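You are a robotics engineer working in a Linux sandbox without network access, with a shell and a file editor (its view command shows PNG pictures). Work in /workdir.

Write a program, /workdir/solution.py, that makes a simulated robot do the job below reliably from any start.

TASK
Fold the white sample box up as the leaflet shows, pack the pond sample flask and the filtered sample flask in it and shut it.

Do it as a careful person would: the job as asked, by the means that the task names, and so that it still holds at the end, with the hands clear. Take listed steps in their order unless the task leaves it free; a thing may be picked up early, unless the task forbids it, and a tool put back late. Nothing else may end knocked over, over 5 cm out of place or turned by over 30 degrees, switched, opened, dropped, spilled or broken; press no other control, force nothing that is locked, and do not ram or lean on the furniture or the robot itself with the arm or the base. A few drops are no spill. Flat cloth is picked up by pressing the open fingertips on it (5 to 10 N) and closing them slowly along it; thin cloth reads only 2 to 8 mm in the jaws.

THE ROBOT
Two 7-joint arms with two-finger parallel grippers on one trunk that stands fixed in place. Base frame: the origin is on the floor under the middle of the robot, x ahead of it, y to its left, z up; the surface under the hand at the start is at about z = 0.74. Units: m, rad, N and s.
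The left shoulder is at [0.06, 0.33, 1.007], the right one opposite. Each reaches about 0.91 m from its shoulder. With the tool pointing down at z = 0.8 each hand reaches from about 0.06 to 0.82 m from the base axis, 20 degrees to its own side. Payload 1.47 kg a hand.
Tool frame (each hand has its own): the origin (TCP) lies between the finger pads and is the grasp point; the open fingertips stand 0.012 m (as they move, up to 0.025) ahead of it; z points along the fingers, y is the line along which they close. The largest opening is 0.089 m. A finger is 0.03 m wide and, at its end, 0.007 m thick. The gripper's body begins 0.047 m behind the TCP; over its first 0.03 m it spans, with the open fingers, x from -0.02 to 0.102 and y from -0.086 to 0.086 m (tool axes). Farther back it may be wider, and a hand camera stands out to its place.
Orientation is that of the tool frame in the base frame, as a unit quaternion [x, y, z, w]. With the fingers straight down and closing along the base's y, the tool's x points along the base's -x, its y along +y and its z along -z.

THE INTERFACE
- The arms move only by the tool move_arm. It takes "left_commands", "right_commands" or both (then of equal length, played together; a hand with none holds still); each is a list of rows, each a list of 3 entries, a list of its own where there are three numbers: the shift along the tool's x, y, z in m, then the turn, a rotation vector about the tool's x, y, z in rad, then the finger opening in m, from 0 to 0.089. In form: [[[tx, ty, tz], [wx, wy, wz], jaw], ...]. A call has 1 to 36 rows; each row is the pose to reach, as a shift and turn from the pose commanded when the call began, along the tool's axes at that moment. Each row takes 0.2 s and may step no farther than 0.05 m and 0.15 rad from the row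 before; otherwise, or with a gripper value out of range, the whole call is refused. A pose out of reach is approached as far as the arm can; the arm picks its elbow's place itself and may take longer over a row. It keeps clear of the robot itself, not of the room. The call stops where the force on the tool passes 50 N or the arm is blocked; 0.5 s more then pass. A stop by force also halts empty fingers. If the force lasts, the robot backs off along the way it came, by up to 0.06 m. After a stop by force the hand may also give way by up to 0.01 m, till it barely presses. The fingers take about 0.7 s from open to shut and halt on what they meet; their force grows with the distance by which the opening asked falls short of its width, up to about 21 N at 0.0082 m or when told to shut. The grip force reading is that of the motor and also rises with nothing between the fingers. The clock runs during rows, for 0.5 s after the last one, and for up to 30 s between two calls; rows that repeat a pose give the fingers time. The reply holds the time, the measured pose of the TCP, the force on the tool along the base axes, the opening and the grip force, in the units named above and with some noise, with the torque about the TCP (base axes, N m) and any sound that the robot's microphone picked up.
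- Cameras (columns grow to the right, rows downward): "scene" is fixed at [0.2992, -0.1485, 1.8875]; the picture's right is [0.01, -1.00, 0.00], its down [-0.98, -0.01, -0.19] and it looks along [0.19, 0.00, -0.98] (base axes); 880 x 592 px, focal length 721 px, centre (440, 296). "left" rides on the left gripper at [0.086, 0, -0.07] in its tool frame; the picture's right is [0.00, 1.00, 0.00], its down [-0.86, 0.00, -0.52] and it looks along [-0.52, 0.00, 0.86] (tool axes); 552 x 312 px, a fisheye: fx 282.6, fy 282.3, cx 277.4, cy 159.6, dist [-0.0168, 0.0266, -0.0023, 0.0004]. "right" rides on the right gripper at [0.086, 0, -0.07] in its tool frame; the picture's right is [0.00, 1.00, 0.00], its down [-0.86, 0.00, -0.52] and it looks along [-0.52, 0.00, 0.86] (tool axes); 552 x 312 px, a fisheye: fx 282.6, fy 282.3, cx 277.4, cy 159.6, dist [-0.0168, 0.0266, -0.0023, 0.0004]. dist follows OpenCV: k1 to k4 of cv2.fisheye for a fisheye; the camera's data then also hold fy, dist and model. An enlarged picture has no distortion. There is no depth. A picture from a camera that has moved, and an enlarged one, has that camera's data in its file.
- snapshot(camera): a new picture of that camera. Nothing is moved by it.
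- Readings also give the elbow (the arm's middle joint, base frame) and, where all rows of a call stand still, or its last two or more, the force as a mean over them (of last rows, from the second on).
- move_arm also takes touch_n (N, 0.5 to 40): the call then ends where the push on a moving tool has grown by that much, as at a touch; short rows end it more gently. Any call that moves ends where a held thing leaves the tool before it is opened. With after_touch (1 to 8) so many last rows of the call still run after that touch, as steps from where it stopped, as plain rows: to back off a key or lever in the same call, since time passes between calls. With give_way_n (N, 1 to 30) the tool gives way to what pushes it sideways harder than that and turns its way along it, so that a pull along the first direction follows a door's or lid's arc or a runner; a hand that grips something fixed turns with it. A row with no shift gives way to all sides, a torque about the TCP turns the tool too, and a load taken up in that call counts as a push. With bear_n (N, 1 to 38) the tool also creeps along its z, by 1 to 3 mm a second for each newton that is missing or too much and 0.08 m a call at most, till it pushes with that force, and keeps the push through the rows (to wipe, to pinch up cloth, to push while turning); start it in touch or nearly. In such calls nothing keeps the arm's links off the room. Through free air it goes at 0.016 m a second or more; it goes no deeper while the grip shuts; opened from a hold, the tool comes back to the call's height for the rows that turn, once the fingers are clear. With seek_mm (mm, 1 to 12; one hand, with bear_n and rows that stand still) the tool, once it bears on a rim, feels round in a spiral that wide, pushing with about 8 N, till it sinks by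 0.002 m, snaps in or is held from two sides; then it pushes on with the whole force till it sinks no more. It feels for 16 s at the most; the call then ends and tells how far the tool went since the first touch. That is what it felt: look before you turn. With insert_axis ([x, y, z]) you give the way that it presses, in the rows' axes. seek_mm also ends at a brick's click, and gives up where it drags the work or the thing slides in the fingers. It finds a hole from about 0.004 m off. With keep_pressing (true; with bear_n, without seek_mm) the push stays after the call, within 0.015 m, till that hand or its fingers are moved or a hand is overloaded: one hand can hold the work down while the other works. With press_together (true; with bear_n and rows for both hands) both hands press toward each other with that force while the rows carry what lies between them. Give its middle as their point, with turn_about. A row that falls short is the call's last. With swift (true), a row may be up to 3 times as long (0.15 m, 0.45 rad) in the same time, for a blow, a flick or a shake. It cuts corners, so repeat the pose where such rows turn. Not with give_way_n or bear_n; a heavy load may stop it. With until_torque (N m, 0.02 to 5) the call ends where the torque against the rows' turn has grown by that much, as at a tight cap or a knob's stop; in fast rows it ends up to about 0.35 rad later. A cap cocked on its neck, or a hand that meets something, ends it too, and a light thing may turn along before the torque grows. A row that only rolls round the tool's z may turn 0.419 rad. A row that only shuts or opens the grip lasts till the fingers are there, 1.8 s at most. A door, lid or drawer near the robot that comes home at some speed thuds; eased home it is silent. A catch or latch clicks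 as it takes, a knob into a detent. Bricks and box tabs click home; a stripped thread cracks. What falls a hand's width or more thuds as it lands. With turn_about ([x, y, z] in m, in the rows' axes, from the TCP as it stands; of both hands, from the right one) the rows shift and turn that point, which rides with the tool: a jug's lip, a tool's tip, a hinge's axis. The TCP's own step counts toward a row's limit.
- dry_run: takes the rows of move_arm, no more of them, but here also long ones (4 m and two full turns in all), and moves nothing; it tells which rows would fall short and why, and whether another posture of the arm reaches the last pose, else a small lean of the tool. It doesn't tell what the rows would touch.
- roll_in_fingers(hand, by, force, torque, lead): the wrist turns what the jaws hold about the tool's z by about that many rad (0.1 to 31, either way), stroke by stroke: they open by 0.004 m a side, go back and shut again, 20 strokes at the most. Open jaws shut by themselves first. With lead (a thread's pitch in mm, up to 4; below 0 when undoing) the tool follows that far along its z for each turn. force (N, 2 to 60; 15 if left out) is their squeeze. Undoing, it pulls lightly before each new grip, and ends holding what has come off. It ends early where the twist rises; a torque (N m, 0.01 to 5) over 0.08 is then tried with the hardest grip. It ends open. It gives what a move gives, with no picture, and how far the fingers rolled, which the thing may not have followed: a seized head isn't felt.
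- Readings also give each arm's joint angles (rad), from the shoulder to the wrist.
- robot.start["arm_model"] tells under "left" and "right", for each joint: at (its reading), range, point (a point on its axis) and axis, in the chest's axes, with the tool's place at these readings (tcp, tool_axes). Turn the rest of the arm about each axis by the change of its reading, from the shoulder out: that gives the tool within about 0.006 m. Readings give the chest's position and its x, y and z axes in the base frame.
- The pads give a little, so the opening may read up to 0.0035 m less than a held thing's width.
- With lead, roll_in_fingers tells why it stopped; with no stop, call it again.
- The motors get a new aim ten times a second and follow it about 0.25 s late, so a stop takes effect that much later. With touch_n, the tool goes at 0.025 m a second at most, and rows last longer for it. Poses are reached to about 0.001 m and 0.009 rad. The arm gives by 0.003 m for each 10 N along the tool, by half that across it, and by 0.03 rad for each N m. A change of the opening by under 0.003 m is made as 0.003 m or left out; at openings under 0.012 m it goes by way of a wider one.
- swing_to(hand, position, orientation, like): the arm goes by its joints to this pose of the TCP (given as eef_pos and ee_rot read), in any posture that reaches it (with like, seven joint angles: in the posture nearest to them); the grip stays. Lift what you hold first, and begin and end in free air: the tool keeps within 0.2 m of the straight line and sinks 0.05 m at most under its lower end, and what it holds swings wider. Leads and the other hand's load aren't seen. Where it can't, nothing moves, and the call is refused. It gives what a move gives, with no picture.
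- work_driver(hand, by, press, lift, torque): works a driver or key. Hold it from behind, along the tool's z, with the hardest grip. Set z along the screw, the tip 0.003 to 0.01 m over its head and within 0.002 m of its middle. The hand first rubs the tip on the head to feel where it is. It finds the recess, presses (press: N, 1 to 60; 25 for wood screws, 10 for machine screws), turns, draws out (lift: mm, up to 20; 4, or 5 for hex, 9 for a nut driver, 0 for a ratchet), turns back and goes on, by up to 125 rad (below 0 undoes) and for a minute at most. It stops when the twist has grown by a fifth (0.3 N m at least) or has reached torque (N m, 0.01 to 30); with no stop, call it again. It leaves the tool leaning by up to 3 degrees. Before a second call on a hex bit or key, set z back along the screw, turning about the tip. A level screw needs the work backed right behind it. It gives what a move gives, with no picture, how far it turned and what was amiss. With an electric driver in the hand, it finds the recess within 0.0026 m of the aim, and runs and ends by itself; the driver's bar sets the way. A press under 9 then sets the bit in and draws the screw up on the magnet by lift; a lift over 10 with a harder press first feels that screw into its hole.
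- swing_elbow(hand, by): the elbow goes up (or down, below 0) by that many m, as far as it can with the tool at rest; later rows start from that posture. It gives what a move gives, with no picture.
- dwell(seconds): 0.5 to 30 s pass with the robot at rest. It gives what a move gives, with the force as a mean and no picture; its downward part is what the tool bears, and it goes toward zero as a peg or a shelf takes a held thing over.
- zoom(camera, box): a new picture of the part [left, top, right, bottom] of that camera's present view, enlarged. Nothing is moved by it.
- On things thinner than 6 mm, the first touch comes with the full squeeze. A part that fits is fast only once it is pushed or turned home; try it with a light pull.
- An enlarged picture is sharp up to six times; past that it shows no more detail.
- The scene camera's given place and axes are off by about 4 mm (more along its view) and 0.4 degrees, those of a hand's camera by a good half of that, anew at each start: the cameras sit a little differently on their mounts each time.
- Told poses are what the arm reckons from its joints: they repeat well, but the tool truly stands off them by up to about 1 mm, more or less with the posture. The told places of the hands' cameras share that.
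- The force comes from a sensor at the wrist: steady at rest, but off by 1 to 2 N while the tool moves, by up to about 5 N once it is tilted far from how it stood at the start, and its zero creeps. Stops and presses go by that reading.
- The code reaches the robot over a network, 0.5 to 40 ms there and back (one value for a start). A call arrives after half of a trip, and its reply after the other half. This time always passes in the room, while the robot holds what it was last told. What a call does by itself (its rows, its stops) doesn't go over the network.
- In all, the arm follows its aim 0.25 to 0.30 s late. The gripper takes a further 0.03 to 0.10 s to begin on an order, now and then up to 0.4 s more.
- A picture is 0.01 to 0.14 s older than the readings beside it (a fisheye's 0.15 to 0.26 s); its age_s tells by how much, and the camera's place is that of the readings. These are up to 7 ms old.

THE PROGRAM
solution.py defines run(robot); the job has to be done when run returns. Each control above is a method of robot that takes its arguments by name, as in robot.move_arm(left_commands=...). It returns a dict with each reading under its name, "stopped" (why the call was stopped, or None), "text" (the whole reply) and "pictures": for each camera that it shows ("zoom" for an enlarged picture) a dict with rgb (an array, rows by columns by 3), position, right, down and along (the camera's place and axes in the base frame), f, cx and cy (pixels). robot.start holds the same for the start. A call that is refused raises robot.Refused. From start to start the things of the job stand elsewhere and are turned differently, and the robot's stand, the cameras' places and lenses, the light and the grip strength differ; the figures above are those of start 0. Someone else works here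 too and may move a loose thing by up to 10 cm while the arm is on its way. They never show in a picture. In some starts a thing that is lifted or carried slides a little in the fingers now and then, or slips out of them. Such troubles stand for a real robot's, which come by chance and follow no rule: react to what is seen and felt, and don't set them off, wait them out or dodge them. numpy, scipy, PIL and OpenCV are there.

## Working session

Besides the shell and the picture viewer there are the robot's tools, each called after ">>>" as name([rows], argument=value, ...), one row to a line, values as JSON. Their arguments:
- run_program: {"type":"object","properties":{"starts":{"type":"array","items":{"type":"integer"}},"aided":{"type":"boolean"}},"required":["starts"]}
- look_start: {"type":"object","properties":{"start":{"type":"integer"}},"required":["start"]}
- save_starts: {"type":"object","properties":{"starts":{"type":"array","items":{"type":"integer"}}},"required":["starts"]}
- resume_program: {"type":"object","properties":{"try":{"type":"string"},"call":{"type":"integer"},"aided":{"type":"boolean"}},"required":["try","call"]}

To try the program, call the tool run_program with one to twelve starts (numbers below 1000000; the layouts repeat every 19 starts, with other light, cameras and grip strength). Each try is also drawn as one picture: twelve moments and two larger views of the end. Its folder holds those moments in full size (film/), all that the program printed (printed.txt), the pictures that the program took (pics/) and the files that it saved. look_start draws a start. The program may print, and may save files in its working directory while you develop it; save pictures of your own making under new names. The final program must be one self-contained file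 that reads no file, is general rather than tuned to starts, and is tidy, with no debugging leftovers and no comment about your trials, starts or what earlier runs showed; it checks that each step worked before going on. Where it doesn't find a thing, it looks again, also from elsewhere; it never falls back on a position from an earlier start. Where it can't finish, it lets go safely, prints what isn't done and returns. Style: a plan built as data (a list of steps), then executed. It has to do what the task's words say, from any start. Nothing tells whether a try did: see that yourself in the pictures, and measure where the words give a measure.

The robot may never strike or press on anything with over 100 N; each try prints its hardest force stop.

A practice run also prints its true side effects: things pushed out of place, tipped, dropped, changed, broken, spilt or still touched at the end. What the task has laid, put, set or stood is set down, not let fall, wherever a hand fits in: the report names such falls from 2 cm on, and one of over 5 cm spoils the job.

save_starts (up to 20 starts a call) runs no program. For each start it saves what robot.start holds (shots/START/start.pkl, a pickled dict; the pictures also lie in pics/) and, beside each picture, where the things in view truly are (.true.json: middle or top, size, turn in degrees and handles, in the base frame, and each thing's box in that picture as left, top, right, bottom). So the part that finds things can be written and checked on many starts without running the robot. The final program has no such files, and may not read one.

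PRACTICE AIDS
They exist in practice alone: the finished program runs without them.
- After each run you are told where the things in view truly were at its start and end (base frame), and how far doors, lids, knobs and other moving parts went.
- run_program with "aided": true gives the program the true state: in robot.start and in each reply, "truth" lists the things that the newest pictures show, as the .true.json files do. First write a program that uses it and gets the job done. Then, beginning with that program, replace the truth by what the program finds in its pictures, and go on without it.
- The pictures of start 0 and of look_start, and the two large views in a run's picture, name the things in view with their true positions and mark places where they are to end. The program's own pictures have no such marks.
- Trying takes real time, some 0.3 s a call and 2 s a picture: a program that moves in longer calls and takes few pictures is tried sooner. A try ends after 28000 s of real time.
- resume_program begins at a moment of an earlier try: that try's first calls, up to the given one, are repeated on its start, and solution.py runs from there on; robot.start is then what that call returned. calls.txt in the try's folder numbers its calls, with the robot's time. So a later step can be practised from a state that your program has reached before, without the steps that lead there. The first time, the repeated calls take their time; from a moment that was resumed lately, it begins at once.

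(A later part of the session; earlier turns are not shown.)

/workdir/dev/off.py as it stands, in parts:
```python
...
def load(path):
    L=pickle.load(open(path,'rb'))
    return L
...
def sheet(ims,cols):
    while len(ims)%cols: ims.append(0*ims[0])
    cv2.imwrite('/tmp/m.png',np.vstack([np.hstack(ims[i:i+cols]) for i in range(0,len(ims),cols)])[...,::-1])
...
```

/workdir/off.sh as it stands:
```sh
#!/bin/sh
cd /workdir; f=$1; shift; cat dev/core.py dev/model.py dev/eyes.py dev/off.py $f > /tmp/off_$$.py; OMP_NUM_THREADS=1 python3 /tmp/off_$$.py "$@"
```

>>> resume_program(try="056_start13", call=429, aided=true)

```text
start 13: the program ran to its end; ended at 954 s after 48 calls; force stops 0; side effects: pond flask was dropped, not set down; filtered flask was dropped, not set down; pond sample flask was let fall 5 cm into its place; filtered sample flask was let fall 7 cm into its place; picture: runs/062_start13/film.png
truly, at the start (base frame, m): white sample box middle [0.59, -0.145, 0.741], turned -167.0 degrees; pond sample flask middle [0.466, 0.214, 0.749], turned 58.0 degrees; white sample box inside top [0.591, -0.147, 0.743], turned -167.0 degrees; filtered sample flask middle [0.707, 0.106, 0.749], turned -17.0 degrees; white sample box right side middle [0.477, -0.171, 0.741], turned to -0.0 degrees (shut 90.0, open 0.0); white sample box right back ear middle [0.498, -0.266, 0.741], turned to 0.0 degrees (shut 90.0, open 0.0); white sample box right front ear middle [0.456, -0.075, 0.741], turned to -0.0 degrees (shut 90.0, open 0.0); white sample box back wall middle [0.612, -0.244, 0.741], turned to -0.0 degrees (shut 90.0, open 0.0); white sample box right lid wing middle [0.533, -0.364, 0.741], turned to 0.0 degrees (shut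 90.0, open 0.0); white sample box front wall middle [0.568, -0.046, 0.741], turned to -0.0 degrees (shut 90.0, open 0.0); white sample box inner wall middle [0.554, 0.017, 0.741], turned to -0.0 degrees (shut 90.0, open 0.0); white sample box wall top middle [0.561, -0.014, 0.741], turned to -0.0 degrees (shut 90.0, open 0.0); white sample box lid middle [0.633, -0.338, 0.741], turned to -0.0 degrees (shut 90.0, open 0.0); white sample box left side middle [0.704, -0.12, 0.741], turned to -0.0 degrees (shut 90.0, open 0.0); white sample box left back ear middle [0.725, -0.215, 0.741], turned to 0.0 degrees (shut 90.0, open 0.0); white sample box left front ear middle [0.682, -0.025, 0.741], turned to -0.0 degrees (shut 90.0, open 0.0)
truly, at the end (base frame, m): white sample box middle [0.5, -0.049, 0.741], turned 179.0 degrees; pond sample flask middle [0.436, 0.073, 0.749], turned 0.0 degrees; white sample box inside top [0.5, -0.051, 0.743], turned 179.0 degrees; filtered sample flask middle [0.679, -0.057, 0.749], turned 6.0 degrees; white sample box lid flap middle [0.498, -0.256, 0.894], turned to 64.4 degrees (shut 90.0, open 0.0); white sample box lid middle [0.498, -0.214, 0.826], turned to 0.3 degrees (shut 90.0, open 0.0); white sample box left lid wing middle [0.581, -0.202, 0.844], turned to 87.5 degrees (shut 90.0, open 0.0); white sample box right lid wing middle [0.415, -0.2, 0.844], turned to 85.2 degrees (shut 90.0, open 0.0); white sample box back wall middle [0.499, -0.143, 0.761], turned to 42.0 degrees (shut 90.0, open 0.0); white sample box wall top middle [0.501, 0.019, 0.801], turned to 84.9 degrees (shut 90.0, open 0.0); white sample box right back ear middle [0.442, -0.119, 0.772], turned to 85.4 degrees (shut 90.0, open 0.0); white sample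 box left back ear middle [0.557, -0.12, 0.771], turned to 86.4 degrees (shut 90.0, open 0.0); white sample box front wall middle [0.501, 0.023, 0.771], turned to 89.5 degrees (shut 90.0, open 0.0); white sample box inner wall middle [0.501, 0.016, 0.772], turned to 94.4 degrees (shut 90.0, open 0.0); white sample box left side middle [0.587, -0.05, 0.771], turned to 89.4 degrees (shut 90.0, open 0.0); white sample box right side middle [0.413, -0.048, 0.771], turned to 88.9 degrees (shut 90.0, open 0.0)
truly, parts that move: white sample box right side turns from 90 (shut) to 0 (open) degrees: -0 at the start, -0 to 88.9 on the way, 88.9 at the end; white sample box right back ear turns from 90 (shut) to 0 (open) degrees: 0 at the start, 0 to 85.4 on the way, 85.4 at the end; white sample box right front ear turns from 90 (shut) to 0 (open) degrees: -0 at the start, -0 to -0 on the way, -0 at the end; white sample box back wall turns from 90 (shut) to 0 (open) degrees: -0 at the start, -0 to 42.2 on the way, 42 at the end; white sample box right lid wing turns from 90 (shut) to 0 (open) degrees: 0 at the start, 0 to 85.2 on the way, 85.2 at the end; white sample box front wall turns from 90 (shut) to 0 (open) degrees: -0 at the start, -0 to 89.5 on the way, 89.5 at the end; white sample box inner wall turns from 90 (shut) to 0 (open) degrees: -0 at the start, -0 to 94.4 on the way, 94.4 at the end; white sample box wall top turns from 90 (shut) to 0 (open) degrees: -0 at the start, -0 to 84.9 on the way, 84.9 at the end
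```

```bash
cd /workdir && cut -c1-220 runs/062_start13/trace.txt; cat > /tmp/s2.py <<'EOF'
L=load('runs/062_start13/log.pkl')
sheet([cv2.imdecode(p['rgb'],-1) for p in L[-6:-2]],2)
EOF
./off.sh /tmp/s2.py
```

```text
slip
slip
[([0.436, 0.073, 0.749], 0.0, 180), ([0.679, -0.057, 0.749], 6.0, 180)]
[([0.436, 0.073, 0.749], 0.0, 180), ([0.679, -0.057, 0.749], 6.0, 180)]
[([0.436, 0.073, 0.749], 0.0, 180), ([0.679, -0.057, 0.749], 6.0, 180)]
[([0.436, 0.073, 0.749], 0.0, 180), ([0.679, -0.057, 0.749], 6.0, 180)]
[([0.436, 0.073, 0.749], 0.0, 180), ([0.679, -0.057, 0.749], 6.0, 180)]
[([0.436, 0.073, 0.749], 0.0, 180), ([0.679, -0.057, 0.749], 6.0, 180)]
```

View /tmp/m.png

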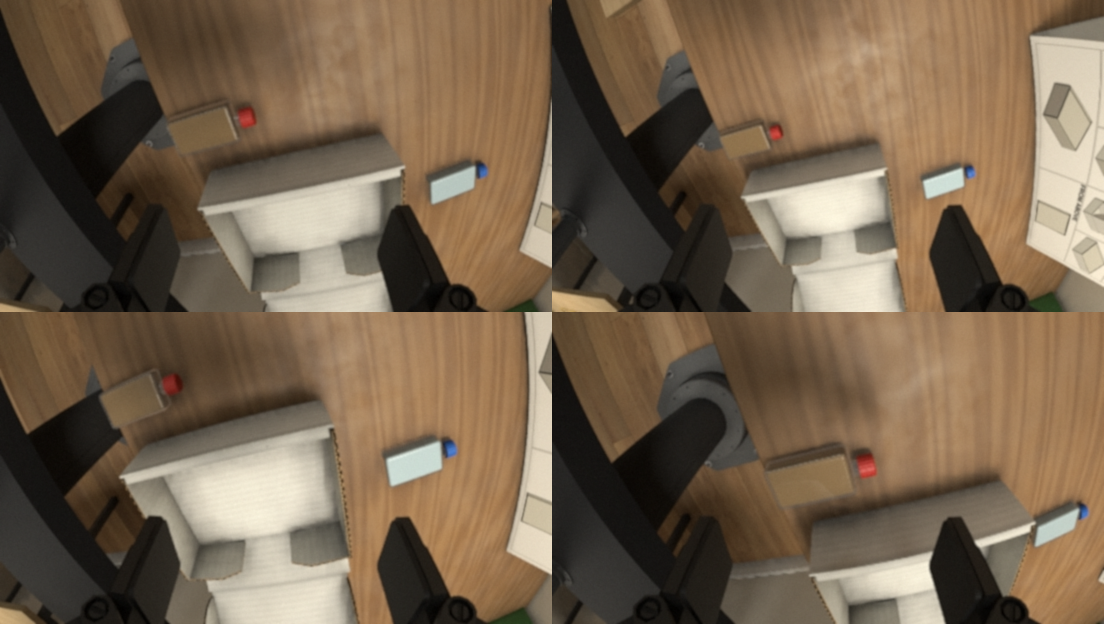

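```bash
cd /workdir && cat mk.sh && wc -l dev/*.py && cat dev/core.py
```

```text
#!/bin/sh
# mk.sh extra-parts...   (after core, model, eyes, job)
cd /workdir; cat dev/core.py dev/model.py dev/eyes.py dev/job.py $(for p in "$@"; do echo dev/$p.py; done) > solution.py; python3 -m py_compile solution.py
   95 dev/base.py
   24 dev/clear.py
  203 dev/core.py
  101 dev/dbg.py
   15 dev/e1.py
   39 dev/e2.py
   46 dev/e3.py
   37 dev/e4.py
  244 dev/eyes.py
  628 dev/job.py
   96 dev/model.py
   11 dev/mont.py
   24 dev/off.py
    9 dev/sheet.py
   49 dev/stub.py
    8 dev/t1.py
    8 dev/t2.py
    7 dev/t3.py
    3 dev/t4.py
   27 dev/t5.py
   16 dev/t6.py
    1 dev/t7.py
    9 dev/t8.py
   18 dev/t9.py
   24 dev/v1.py
   14 dev/v2.py
   24 dev/v3.py
 1780 total
"""Folds the sample box from its flat blank, packs the two flasks in it and shuts it.

The box is a model of hinged panels, fitted to the edges in the hand cameras' pictures. PLAN lists the steps;
after each action the robot looks at the box again, and goes on only once the step's checks are met.
Lengths are in m, angles in degrees and forces in N.
"""
import itertools
import re
from collections import namedtuple

import numpy as np
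import cv2
from scipy.spatial import cKDTree
from scipy.spatial.transform import Rotation

HANDS = ("left", "right")
SIDE = {"left": 1, "right": -1}
OTHER = {"left": "right", "right": "left"}
UP = np.array([0.0, 0.0, 1.0])
OPEN = 0.089
TABLE = 0.74
MOST_ROWS = 36


class Trouble(Exception):
    """A step did not come out as it should."""


def unit(v):
    v = np.asarray(v, float)
    return v / np.linalg.norm(v)


def turn(axis, degrees):
    return cv2.Rodrigues(unit(axis) * np.radians(degrees))[0]


def cos(degrees):
    return np.cos(np.radians(degrees))


def sin(degrees):
    return np.sin(np.radians(degrees))


def wrap(degrees):
    return (degrees + 180.0) % 360.0 - 180.0


def span(first, last, step):
    """Evenly spaced values after `first` up to `last`, at most `step` apart."""
    count = max(1, int(np.ceil(abs(last - first) / step)))
    return np.linspace(first, last, count + 1)[1:]


def reach(jaw):
    """How far the fingertips stand ahead of the TCP at this opening."""
    return np.sqrt(0.055 ** 2 - (jaw / 2 - 0.009) ** 2) - 0.030


def attitude(heading, lean=(0.0, 0.0)):
    """Fingers down, camera side toward `heading`, wrist leaning by `lean` (base x, y; degrees)."""
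    upright = turn(UP, heading) @ np.diag([1.0, -1.0, -1.0])
    return Rotation.from_rotvec(np.radians([-lean[1], lean[0], 0.0])).as_matrix() @ upright


def heading_and_lean(rot):
    """The inverse of attitude()."""
    top = -rot[:, 2]
    lean = top[:2] / max(np.hypot(*top[:2]), 1e-9) * np.degrees(np.arccos(np.clip(top[2], -1, 1)))
    side = (attitude(0.0, lean) @ np.diag([1.0, -1.0, -1.0])).T @ rot[:, 0]
    return np.degrees(np.arctan2(side[1], side[0])), lean


def offset(pose, by, jaw=None):
    """The pose shifted, and with another opening if one is given."""
    return pose[0] + np.asarray(by, float), pose[1], pose[2] if jaw is None else jaw


class Arms:
    """Moves the hands through poses (position, rotation, opening) given in the base frame."""

    def __init__(self, robot):
        self.robot = robot
        self.reply = robot.start
        self.aim = {h: self.pose(h) for h in HANDS}
        self.shoulder = {h: np.array(robot.start["arm_model"][h]["point"][0]) for h in HANDS}
        self.clicks = 0
        self.carrying = False

    def pose(self, hand):
        gap = self.reply[hand + "_finger_gap"]
        return (np.array(self.reply[hand + "_eef_pos"], float),
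                Rotation.from_quat(self.reply[hand + "_ee_rot"]).as_matrix(),
                float(np.clip(gap, 0, OPEN)) if gap > 0.002 else 0.0)

    def force(self, hand):
        return np.array(self.reply.get(hand + "_mean force", self.reply[hand + "_wrist_force"]), float)

    def note(self, reply):
        self.reply = reply
        self.clicks += str(reply.get("heard", "")).count("click")
        return reply

    def anchor(self, hand):
        """Take the measured pose as the commanded one; true while the hand is free."""
        self.aim[hand] = self.pose(hand)[:2] + (self.aim[hand][2],)

    def rows(self, ways, step, swivel):
        """These lists of poses, filled in with small steps that the hands take together."""
        rows = {h: [] for h in ways}
        here = {h: self.aim[h] for h in ways}
        for i in range(max(len(w) for w in ways.values())):
            goal = {h: w[min(i, len(w) - 1)] for h, w in ways.items()}
            twist = {h: Rotation.from_matrix(here[h][1].T @ goal[h][1]).as_rotvec() for h in ways}
            length = max(max(np.linalg.norm(goal[h][0] - here[h][0]) / step, np.linalg.norm(twist[h]) / swivel) for h in ways)
            for h in ways:
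                rows[h] += [(here[h][0] + t * (goal[h][0] - here[h][0]),
                             here[h][1] @ Rotation.from_rotvec(t * twist[h]).as_matrix(), goal[h][2])
                            for t in span(0, 1, 1.001 / max(length, 1))]
            here = goal
        return rows

    def move(self, ways, step=0.035, swivel=0.13, **options):
        """Play a list of poses for each hand; returns why the robot stopped, or None."""
        rows, commands = self.rows(ways, step, swivel), {}
        for h in ways:
            origin, axes, _ = self.aim[h]
            commands[h + "_commands"] = [
                [(axes.T @ (p - origin)).tolist(), Rotation.from_matrix(axes.T @ r).as_rotvec().tolist(), float(jaw)]
                for p, r, jaw in rows[h][:MOST_ROWS]]
        try:
            reply = self.note(self.robot.move_arm(**commands, **options))
        except self.robot.Refused as refusal:
            return str(refusal)
        why = reply["stopped"] or next((key for key in reply if "out of reach" in key), None)
        for h in ways:
            self.aim[h] = rows[h][:MOST_ROWS][-1]
            if why:
                self.anchor(h)
        if why and (self.carrying or "held thing left" not in why):  # card that slides out of the fingers is no reason to stop
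            return why
        done = int(re.search(r"row (\d+)", why).group(1)) - 1 if why else MOST_ROWS
        rest = {h: rows[h][done:] for h in ways}
        return self.move(rest, step, swivel, **options) if any(rest.values()) else None

    def follow(self, ways, **options):
        why = self.move(ways, **options)
        if why:
            raise Trouble("a move was cut short (%s)" % why)

    def touch(self, hand, by, force=3.0):
        """Go straight on by at most `by`; tells whether something was met."""
        why = self.move({hand: [offset(self.aim[hand], by)]}, step=0.002, touch_n=force)
        if why and "as was asked" not in why:
            raise Trouble("a probing move was cut short (%s)" % why)
        return bool(why)

    def wait(self, seconds):
        self.note(self.robot.dwell(seconds=seconds))

    def bearing(self, hand, position):
        """The direction of a place as seen from the hand's shoulder."""
        shoulder = self.shoulder[hand]
        return np.degrees(np.arctan2(position[1] - shoulder[1], position[0] - shoulder[0]))

    def distance(self, hand, position):
        """How far a place is from the hand's shoulder, seen from above."""
        return np.linalg.norm((position - self.shoulder[hand])[..., :2], axis=-1)

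    def straighten(self, hand):
        """Swing a free hand half a metre ahead of its shoulder, with the elbow straight up and the camera outward."""
        position, rot = np.r_[self.shoulder[hand][:2] + [0.5, 0], 1.0], attitude(90 * SIDE[hand])
        try:
            self.note(self.robot.swing_to(hand=hand, position=position.tolist(), like=[0.0, 0.08, 0.0, 1.85, 0.0, 1.21, 1.57],
                                          orientation=Rotation.from_matrix(rot).as_quat().tolist()))
        except self.robot.Refused:
            self.travel({hand: (position, rot, OPEN)}, position[2])
        self.anchor(hand)

    def way_to(self, hand, goal, height):
        """Up, across and down to `goal`, turning the wrist the way round that its stop allows."""
        position, rot, jaw = self.aim[hand]
        (h0, l0), (h1, l1) = heading_and_lean(rot), heading_and_lean(goal[1])
        wrist = np.degrees(self.reply[hand + "_joint angles"][6]) * SIDE[hand]
        wrist -= self.bearing(hand, goal[0]) - self.bearing(hand, position)
        h1 = h0 + wrap(wrist + h1 - h0) - wrist
        start = np.r_[position[:2], max(position[2], height)]
        end = np.r_[goal[0][:2], max(goal[0][2], height)]
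        count = int(np.ceil(max(np.linalg.norm(end - start) / 0.034, (abs(h1 - h0) + np.linalg.norm(l1 - l0)) / 7.0, 1)))
        way = [(start, rot, jaw)]
        for t in np.arange(1, count + 1) / count:
            way.append((start + t * (end - start), attitude(h0 + t * (h1 - h0), l0 + t * (l1 - l0)), goal[2]))
        return way

    def travel(self, goals, height):
        """Carry free hands over everything lower than `height` to their goals."""
        self.follow({h: self.way_to(h, g, height) for h, g in goals.items()})
        for h in goals:
            self.anchor(h)
        self.follow({h: [g] for h, g in goals.items()}, step=0.025)
        for h in goals:
            self.anchor(h)
```

```bash
cd /workdir && cat dev/model.py dev/eyes.py
```

```text
def mirrored(corners, x=1, y=1):
    return [(a * x, b * y) for a, b in corners]


def symmetric(corners):
    """The whole outline, from its half on the X > 0 side."""
    return corners + mirrored(corners, x=-1)[::-1]


CARD = 0.003
EAR = [(0.0895, 0.068), (0.0895, 0.1283), (0.1345, 0.1283), (0.1445, 0.109), (0.1445, 0.068)]
WING = [(0.082, 0.1375), (0.0925, 0.139), (0.102, 0.145), (0.113, 0.158), (0.124, 0.175), (0.1335, 0.1935),
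        (0.1335, 0.2375), (0.082, 0.257)]
SIDES = {"near": 1, "far": -1}
ENDS = {"front": -1, "back": 1}

# The flat blank in its own axes. Each panel: (parent, outward direction, place of its crease along that, outline).
PANELS = {
    "floor": (None, None, None, symmetric([(0.0865, -0.0715), (0.0865, 0.0715)])),
    "front wall": ("floor", (0, -1), 0.0715, symmetric([(0.088, -0.0715), (0.088, -0.1305)])),
    "wall top": ("front wall", (0, -1), 0.1305, symmetric([(0.0845, -0.1305), (0.0845, -0.1374)])),
    "inner wall": ("wall top", (0, -1), 0.1374, symmetric(
        [(0.0845, -0.1374), (0.081, -0.195), (0.064, -0.195), (0.064, -0.198), (0.031, -0.198), (0.031, -0.195)])),
    "back wall": ("floor", (0, 1), 0.0715, symmetric([(0.087, 0.0715), (0.087, 0.1307)])),
    "lid": ("back wall", (0, 1), 0.1307, symmetric([(0.083, 0.1307), (0.083, 0.2636)])),
    "flap": ("lid", (0, 1), 0.2636, symmetric([(0.0775, 0.2636), (0.0657, 0.315)])),
    **{f"{side} side": ("floor", (x, 0), 0.0865, mirrored([(0.0865, -0.069), (0.146, -0.069), (0.146, 0.069), (0.0865, 0.069)], x))
       for side, x in SIDES.items()},
    **{f"{side} {end} ear": (f"{side} side", (0, y), 0.068, mirrored(EAR, x, y)) for side, x in SIDES.items() for end, y in ENDS.items()},
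    **{f"{side} wing": ("lid", (x, 0), 0.082, mirrored(WING, x)) for side, x in SIDES.items()},
}
LATCHED = {"front wall": 90, "wall top": 86, "inner wall": 94}
CHAINS = [tuple(LATCHED), ("back wall", "lid")]
CHAINS += [(name,) for name in list(PANELS)[1:] if name not in CHAINS[0] + CHAINS[1]]
MIDDLE = 0.0585  # the Y of the flat blank's middle
FLASKS = {"pond sample flask": "red", "filtered sample flask": "blue"}


class Box:
    """The box's place and folds. Its axes: X toward the near side, Y toward the lid, Z up from the table."""

    def __init__(self, origin, yaw, folds=None):
        self.origin = np.array(origin, float)
        self.yaw = yaw
        self.axes = turn(UP, yaw)
        self.folds = dict(folds or {name: 0.0 for name in PANELS if name != "floor"})

    def at(self, x, y, z):
        return self.origin + self.along(x, y, z)

    def along(self, x, y, z=0.0):
        return self.axes @ np.array([x, y, z], float)

    def local(self, point):
        return (np.asarray(point) - self.origin) @ self.axes

    def attitude(self, camera, lean=(0.0, 0.0)):
        side = self.along(*camera)
        return attitude(np.degrees(np.arctan2(side[1], side[0])), self.along(*lean)[:2])

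    def frames(self):
        """For each panel the rotation and the shift that take it from the flat blank to its place."""
        rots, shifts = {"floor": self.axes}, {"floor": self.origin}
        for name, fold in self.folds.items():
            parent, out, crease, _ = PANELS[name]
            pivot = np.array([out[0] * crease, out[1] * crease, CARD / 2])
            bend = turn((out[1], -out[0], 0), fold)
            rots[name], shifts[name] = rots[parent] @ bend, shifts[parent] + rots[parent] @ (pivot - bend @ pivot)
        return np.array(list(rots.values())), np.array(list(shifts.values()))

    def outlines(self):
        return {name: np.array(PANELS[name][3]) @ rot[:, :2].T + shift for name, rot, shift in zip(PANELS, *self.frames())}

    def corners(self):
        return np.vstack(list(self.outlines().values()))

    def height(self, name):
        return self.outlines()[name][:, 2].max() - self.origin[2]

    def latched(self):
        """Only its tabs keep the front wall upright; without them it springs far back."""
        return self.folds["front wall"] > 72

    def gap_to(self, point):
        """How far a point is outside the box's standing walls, seen from above."""
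        return max(abs(self.local(point)[:2]) - [0.088, 0.073]) if self.latched() else np.inf

    def folded(self, folds):
        return Box(self.origin, self.yaw, {**self.folds, **folds})

    def changed(self, by):
        """The box after a change of x, y, yaw and, as far as given, of each fold."""
        folds = {name: self.folds[name] + more for name, more in zip(self.folds, by[3:])}
        return Box(self.origin + [by[0], by[1], 0], self.yaw + by[2], {**self.folds, **folds})


def chart(grain=0.0005, spacing=0.005):
    """A map of the flat blank's panels, and points along their rims: panel, place, outward normal and crease (0: cut)."""
    atlas, rims = np.full((1400, 1400), -1, np.int8), []
    for number, (_, _, _, corners) in enumerate(PANELS.values()):
        corners = np.array(corners)
        cv2.fillPoly(atlas, [np.round(corners / grain).astype(np.int32) + 700], number)
        for a, b in zip(corners, np.roll(corners, -1, axis=0)):
            normal = unit([b[1] - a[1], a[0] - b[0]]) * np.sign(cv2.contourArea(corners.astype(np.float32), True))
            count = int(np.linalg.norm(b - a) / spacing)
            rims += [[number, *(a + (b - a) * (k + 0.5) / count), *normal] for k in range(count)]
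    rims = np.array(rims)

    def panel_at(spots):
        cells = np.clip(spots / grain + 700.5, 0, 1399).astype(int)
        return atlas[cells[..., 1], cells[..., 0]]

    panels, places, normals = rims[:, 0].astype(int), rims[:, 1:3], rims[:, 3:]
    beyond = panel_at(places + normals * 2 * grain)
    return panel_at, panels, places, normals, np.where(beyond < 0, 0, np.maximum(panels, beyond))


panel_at, RIM_PANEL, RIM, RIM_NORMAL, RIM_CREASE = chart()
SHARP = 0.08  # the drop in paleness across two pixels that counts as a clear edge


class View:
    """One picture of a hand's camera. `pale` is 0 on the table's wood, lit or shaded, and more on card."""

    def __init__(self, picture, hand, pose, mount):
        self.lens, self.hand = picture, hand
        self.remount(mount)
        self.rgb = cv2.GaussianBlur(picture["rgb"].astype(np.float32), (0, 0), 0.7)
        self.free = np.ones(self.rgb.shape[:2], np.float32)
        position, rot, jaw = pose
        for side in (1, -1):
            finger = [[x, side * (jaw / 2 + y), z] for x in (-0.017, 0.017) for y, z in
                      ((-0.002, reach(jaw) + 0.002), (0.009, reach(jaw) + 0.002), (0.022, -0.03), (0.022, -0.05), (-0.002, -0.05))]
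            cv2.fillConvexPoly(self.free, cv2.convexHull(self.project(finger @ rot.T + position).astype(np.int32)), 0)
        red, _, blue = cv2.split(self.rgb)
        lit = red > 0.3 * np.percentile(red, 90)
        tint = np.percentile(blue[lit] / red[lit], 15)
        self.wood = np.median(self.rgb[lit & (abs(blue - tint * red) < 0.04 * red)], axis=0)
        self.pale = (blue - red * self.wood[2] / self.wood[0]) / self.wood[0]

    def remount(self, error):
        """Correct the camera's told place by a shift and a turn in its own axes."""
        axes = np.array([self.lens[k] for k in ("right", "down", "along")], float).T
        self.position = self.lens["position"] + axes @ error[:3]
        self.axes = axes @ cv2.Rodrigues(np.radians(error[3:]))[0]

    def project(self, points):
        lens, local = self.lens, (points - self.position) @ self.axes
        radius = np.hypot(local[..., 0], local[..., 1]) + 1e-12
        angle = np.arctan2(radius, local[..., 2])
        scale = angle * np.polyval([*lens["dist"][::-1], 1], angle ** 2) / radius
        return local[..., :2] * scale[..., None] * [lens["f"], lens["fy"]] + [lens["cx"], lens["cy"]]

    def read(self, image, pixels):
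        """The image's values at these pixels; 0 outside it and on the fingers."""
        image, free = (cv2.remap(i, pixels.astype(np.float32), None, cv2.INTER_LINEAR) for i in (image, self.free))
        return image * (free > 0.99)

    def rims(self, box, depth):
        """The rims of the box that should stand out from what lies behind them: their panels, their places on the
        blank, their pixels and normals, and the drop in paleness at each of the pixels within `depth` along the normal."""
        rots, shifts = box.frames()
        eye = np.einsum("pji,pj->pi", rots, self.position - shifts)
        face = np.where(eye[:, 2] > CARD / 2, CARD, 0.0)

        def struck(rays):
            rays = rays @ rots
            lengths = (face - eye[:, 2])[:, None] / (rays[..., 2] + 1e-12)
            hit = panel_at(eye[:, None, :2] + lengths[..., None] * rays[..., :2]) == np.arange(len(rots))[:, None]
            lengths = np.where(hit & (lengths > 0), lengths, np.inf)
            return lengths.argmin(0), lengths.min(0)

        spots = np.c_[RIM, face[RIM_PANEL]]
        rays = np.einsum("nij,nj->ni", rots[RIM_PANEL], spots) + shifts[RIM_PANEL] - self.position
        ranges = np.linalg.norm(rays, axis=1)
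        rays /= ranges[:, None]
        aside = np.cross(rays, np.einsum("nij,nj->ni", rots[RIM_PANEL, :, :2], RIM_NORMAL @ [[0, 1], [-1, 0]]))
        aside *= (np.sign(eye[RIM_PANEL, 2] - CARD / 2) / np.linalg.norm(aside, axis=1) / self.lens["f"])[:, None]
        pixels = self.project(self.position + rays)
        normals = self.project(self.position + rays + aside) - pixels
        normals /= np.linalg.norm(normals, axis=1)[:, None]
        profiles = pixels[:, None] + normals[:, None] * np.arange(-depth - 1, depth + 2)[:, None]
        (panel, inner), (_, outer) = struck(rays - 1.5 * aside), struck(rays + 4 * aside)
        keep = (panel == RIM_PANEL) & np.isfinite(inner) & (outer > ranges + 0.012) & self.read(self.free, profiles).all(1)
        keep &= np.array([90, *box.folds.values()])[RIM_CREASE] > 30
        pale = self.read(self.pale, profiles)[keep]
        drop = pale[:, :-2] - pale[:, 2:]
        drop = np.where(np.isinf(outer[keep])[:, None], drop, abs(drop))
        return RIM_PANEL[keep], spots[keep], pixels[keep], normals[keep], drop

    def edges(self, box, depth):
        """For the box's rims the nearest clear edges: panels, places on the blank, pixels, normals and weights."""
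        panels, spots, pixels, normals, drop = self.rims(box, depth)
        peak = 1 + (drop * (1 - 0.5 * np.linspace(-1, 1, 2 * depth + 1) ** 2))[:, 1:-1].argmax(1)
        before, at, after = (drop[np.arange(len(peak)), peak + k] for k in (-1, 0, 1))
        good = (at > 0.6 * SHARP) & (at > before) & (at > after)
        offset = peak - depth + (after - before) / np.where(good, 4 * at - 2 * before - 2 * after, 1)
        return [a[good] for a in (panels, spots, pixels + normals * offset[:, None], normals, np.minimum(at / SHARP / 2, 1))]


def shown(views, box, panels=PANELS):
    """For each point on the rims of these panels, how clearly the pictures show it: 0 to 1."""
    wanted = np.array([name in panels for name in PANELS])
    rims = [view.rims(box, 2) for view in views]
    return np.concatenate([np.clip(drop[wanted[panel]].max(1) / SHARP, 0, 1) for panel, *_, drop in rims])


def agreement(views, box):
    return (shown(views, box) - 0.6).sum()


def likeliest(views, boxes):
    return max(boxes, key=lambda box: agreement(views, box))


def adjust(views, model, spread, depths):
    """The changes, each about as free as `spread` says, with which model(changes) lies best on the pictures' edges."""
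    scales = np.diag(spread)[np.flatnonzero(spread)]
    changes = np.zeros(len(scales))
    for depth in depths:
        box = model(changes @ scales)
        found = [view.edges(box, depth) for view in views]

        def misfit(changes):
            rots, shifts = model(changes @ scales).frames()
            return np.concatenate([((view.project(np.einsum("nij,nj->ni", rots[panels], spots) + shifts[panels]) - pixels) * normals).sum(1)
                                   for view, (panels, spots, pixels, normals, _) in zip(views, found)])

        errors, step = misfit(changes), 0 * changes
        slopes = np.array([(misfit(changes + nudge) - errors) / 0.01 for nudge in 0.01 * np.eye(len(changes))])
        for tolerance in np.geomspace(depth / 2, depth / 5, 6):
            weights = 0.5 * np.concatenate([edges[-1] for edges in found]) / (1 + ((errors + step @ slopes) / tolerance) ** 2)
            step = -np.linalg.solve(slopes * weights @ slopes.T + np.eye(len(changes)), slopes * weights @ errors + changes)
        changes = changes + step
    return changes @ scales


def settle(views, box, depths=(12, 6, 3, 3)):
    """The box moved and bent a little so that it lies on the pictures' edges."""
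    give = [0.3 if box.height(name) < 0.01 or name in LATCHED and box.latched() else 3 for name in box.folds]
    return box.changed(adjust(views, box.changed, [0.02, 0.02, 5, *give], depths))


def refold(views, box, chain):
    """The box with this chain of creases at the angles that suit the pictures best."""
    steps = np.linspace(0, 90, (10, 8, 5)[len(chain) - 1])
    spread = [0, 0, 0] + [10 * (name in chain) for name in box.folds]
    trials = [box.folded(dict(zip(chain, angles))) for angles in itertools.product(steps, repeat=len(chain))]
    best = likeliest(views, [trial.changed(adjust(views, trial.changed, spread, (12, 4))) for trial in trials])
    best = best.folded(LATCHED) if best.latched() else best
    return best if agreement(views, best) > agreement(views, box) + 5 else box


def grid(low, high, step, z):
    """Points of a level plane, x along the rows and y along the columns."""
    x, y = np.meshgrid(np.arange(low[0], high[0], step), np.arange(low[1], high[1], step), indexing="ij")
    return np.stack([x, y, np.full_like(x, z)], -1)


def seek(views, box, step=0.005):
    """The likeliest few places of the box anywhere on the table, by its outline from above."""
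    points = grid((0.1, -0.8), (0.95, 0.55), step, box.origin[2])
    card = sum(view.read(np.clip(view.pale / 0.1 - 1.5, -1, 1), view.project(points)) for view in views)
    around, found = grid((-0.36, -0.36), (0.36 + step / 2,) * 2, step, 0), []
    for yaw in range(0, 360, 5):
        inside = np.zeros(around.shape[:2], np.uint8)
        for outline in Box((0.36, 0.36, 0), yaw, box.folds).outlines().values():
            cv2.fillPoly(inside, [np.round(outline[:, 1::-1] / step).astype(np.int32)], 1)
        ring = cv2.dilate(inside, np.ones((13, 13))) - inside
        score = cv2.filter2D(np.clip(card, -1, 1), -1, inside / inside.sum() - ring / ring.sum(), borderType=cv2.BORDER_CONSTANT)
        found.append((score.max(), yaw, points[np.unravel_index(score.argmax(), score.shape)]))
    return [Box(origin, yaw, box.folds) for _, yaw, origin in sorted(found)[-8:]]


def recognise(views, guesses):
    """The box as the pictures show it, starting from these guesses; None if they do not show it."""
    box = likeliest(views, [settle(views, guess) for guess in guesses])
    if shown(views, box).mean() < 0.7:
        box = likeliest(views, [box] + [settle(views, place, (24, 12, 6, 3)) for guess in guesses for place in seek(views, guess)])
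    for chain in CHAINS:
        moving = [name for name in PANELS if name in chain or PANELS[name][0] in chain]
        if (1 - shown(views, box, moving)).sum() > 12:
            box = refold(views, box, chain)
    box = settle(views, box, (4, 3))
    clear = shown(views, box)
    return box if clear.sum() > 120 and clear.mean() > 0.7 else None


def spot_flask(view, name, low, high, step=0.002):
    """A flask's best match within this part of the table: score, middle and the direction of its cap."""
    red, green, blue = cv2.split(view.rgb / view.wood)
    own, other = (red, green) if FLASKS[name] == "red" else (blue, 1.8 * red)
    colour = np.clip((own - other) / (own + other + 0.3), 0, 0.35) / 0.35
    points = grid(low, high, step, TABLE)
    caps, tops = (view.read(colour, view.project(points + UP * z)) for z in (0.011, 0.018))
    best = (0.0, None, None)
    for yaw in range(0, 360, 6):
        x, y, _ = np.moveaxis(grid((-0.06, -0.06), (0.06 + step / 2,) * 2, step, 0) @ turn(UP, yaw), -1, 0)

        def contrast(image, part, surround):
            return cv2.filter2D(image, -1, part / part.sum() - surround / surround.sum(), borderType=cv2.BORDER_CONSTANT)

        cap = contrast(caps, (abs(x - 0.035) < 0.006) & (abs(y) < 0.008), abs(np.hypot(x - 0.035, y) - 0.017) < 0.003)
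        band = contrast(tops, (abs(x + 0.008) < 0.022) & (abs(y - 0.012) < 0.003), (abs(x + 0.008) < 0.028) & (abs(abs(y - 0.012) - 0.009) < 0.003))
        score = np.maximum(cap, 0) * np.maximum(band, 0)
        if score.max() > best[0]:
            best = (score.max(), points[np.unravel_index(score.argmax(), score.shape)], yaw)
    return best


def bare(view, points, step, half=(0.052, 0.036)):
    """Which points of this grid on the table have nothing but the table's wood around them."""
    red, green, blue = (view.read(channel, view.project(points)) for channel in cv2.split(view.rgb / view.wood))
    wood = (abs(green / (red + 1e-6) - 1) < 0.06) & (abs(blue / (red + 1e-6) - 1) < 0.25) & (red > 0.55)
    size = tuple(2 * round(h / step) + 1 for h in half[::-1])
    return cv2.blur(wood.astype(np.float32), size, borderType=cv2.BORDER_CONSTANT) > 0.985


class Eyes:
    """The hands' cameras, and how each of them sits off its told place."""

    def __init__(self, arms):
        self.arms = arms
        self.mounts = {hand: np.zeros(6) for hand in HANDS}

    def take(self, *hands):
        self.arms.wait(0.5)
        return [View(self.arms.robot.snapshot(camera=h)["pictures"][h], h, self.arms.pose(h), self.mounts[h]) for h in hands or HANDS]

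    def calibrate(self, views, blank):
        """Find the mounts that make these pictures agree about the flat blank; returns the blank."""
        def model(changes):
            self.mounts = dict(zip(HANDS, changes[3:].reshape(2, 6)))
            for view in views:
                view.remount(self.mounts[view.hand])
            return blank.changed(changes[:3])

        return model(adjust(views, model, [0.02, 0.02, 5] + 2 * (3 * [0.0025] + 3 * [0.25]), (16, 10, 6, 3, 3)))
```

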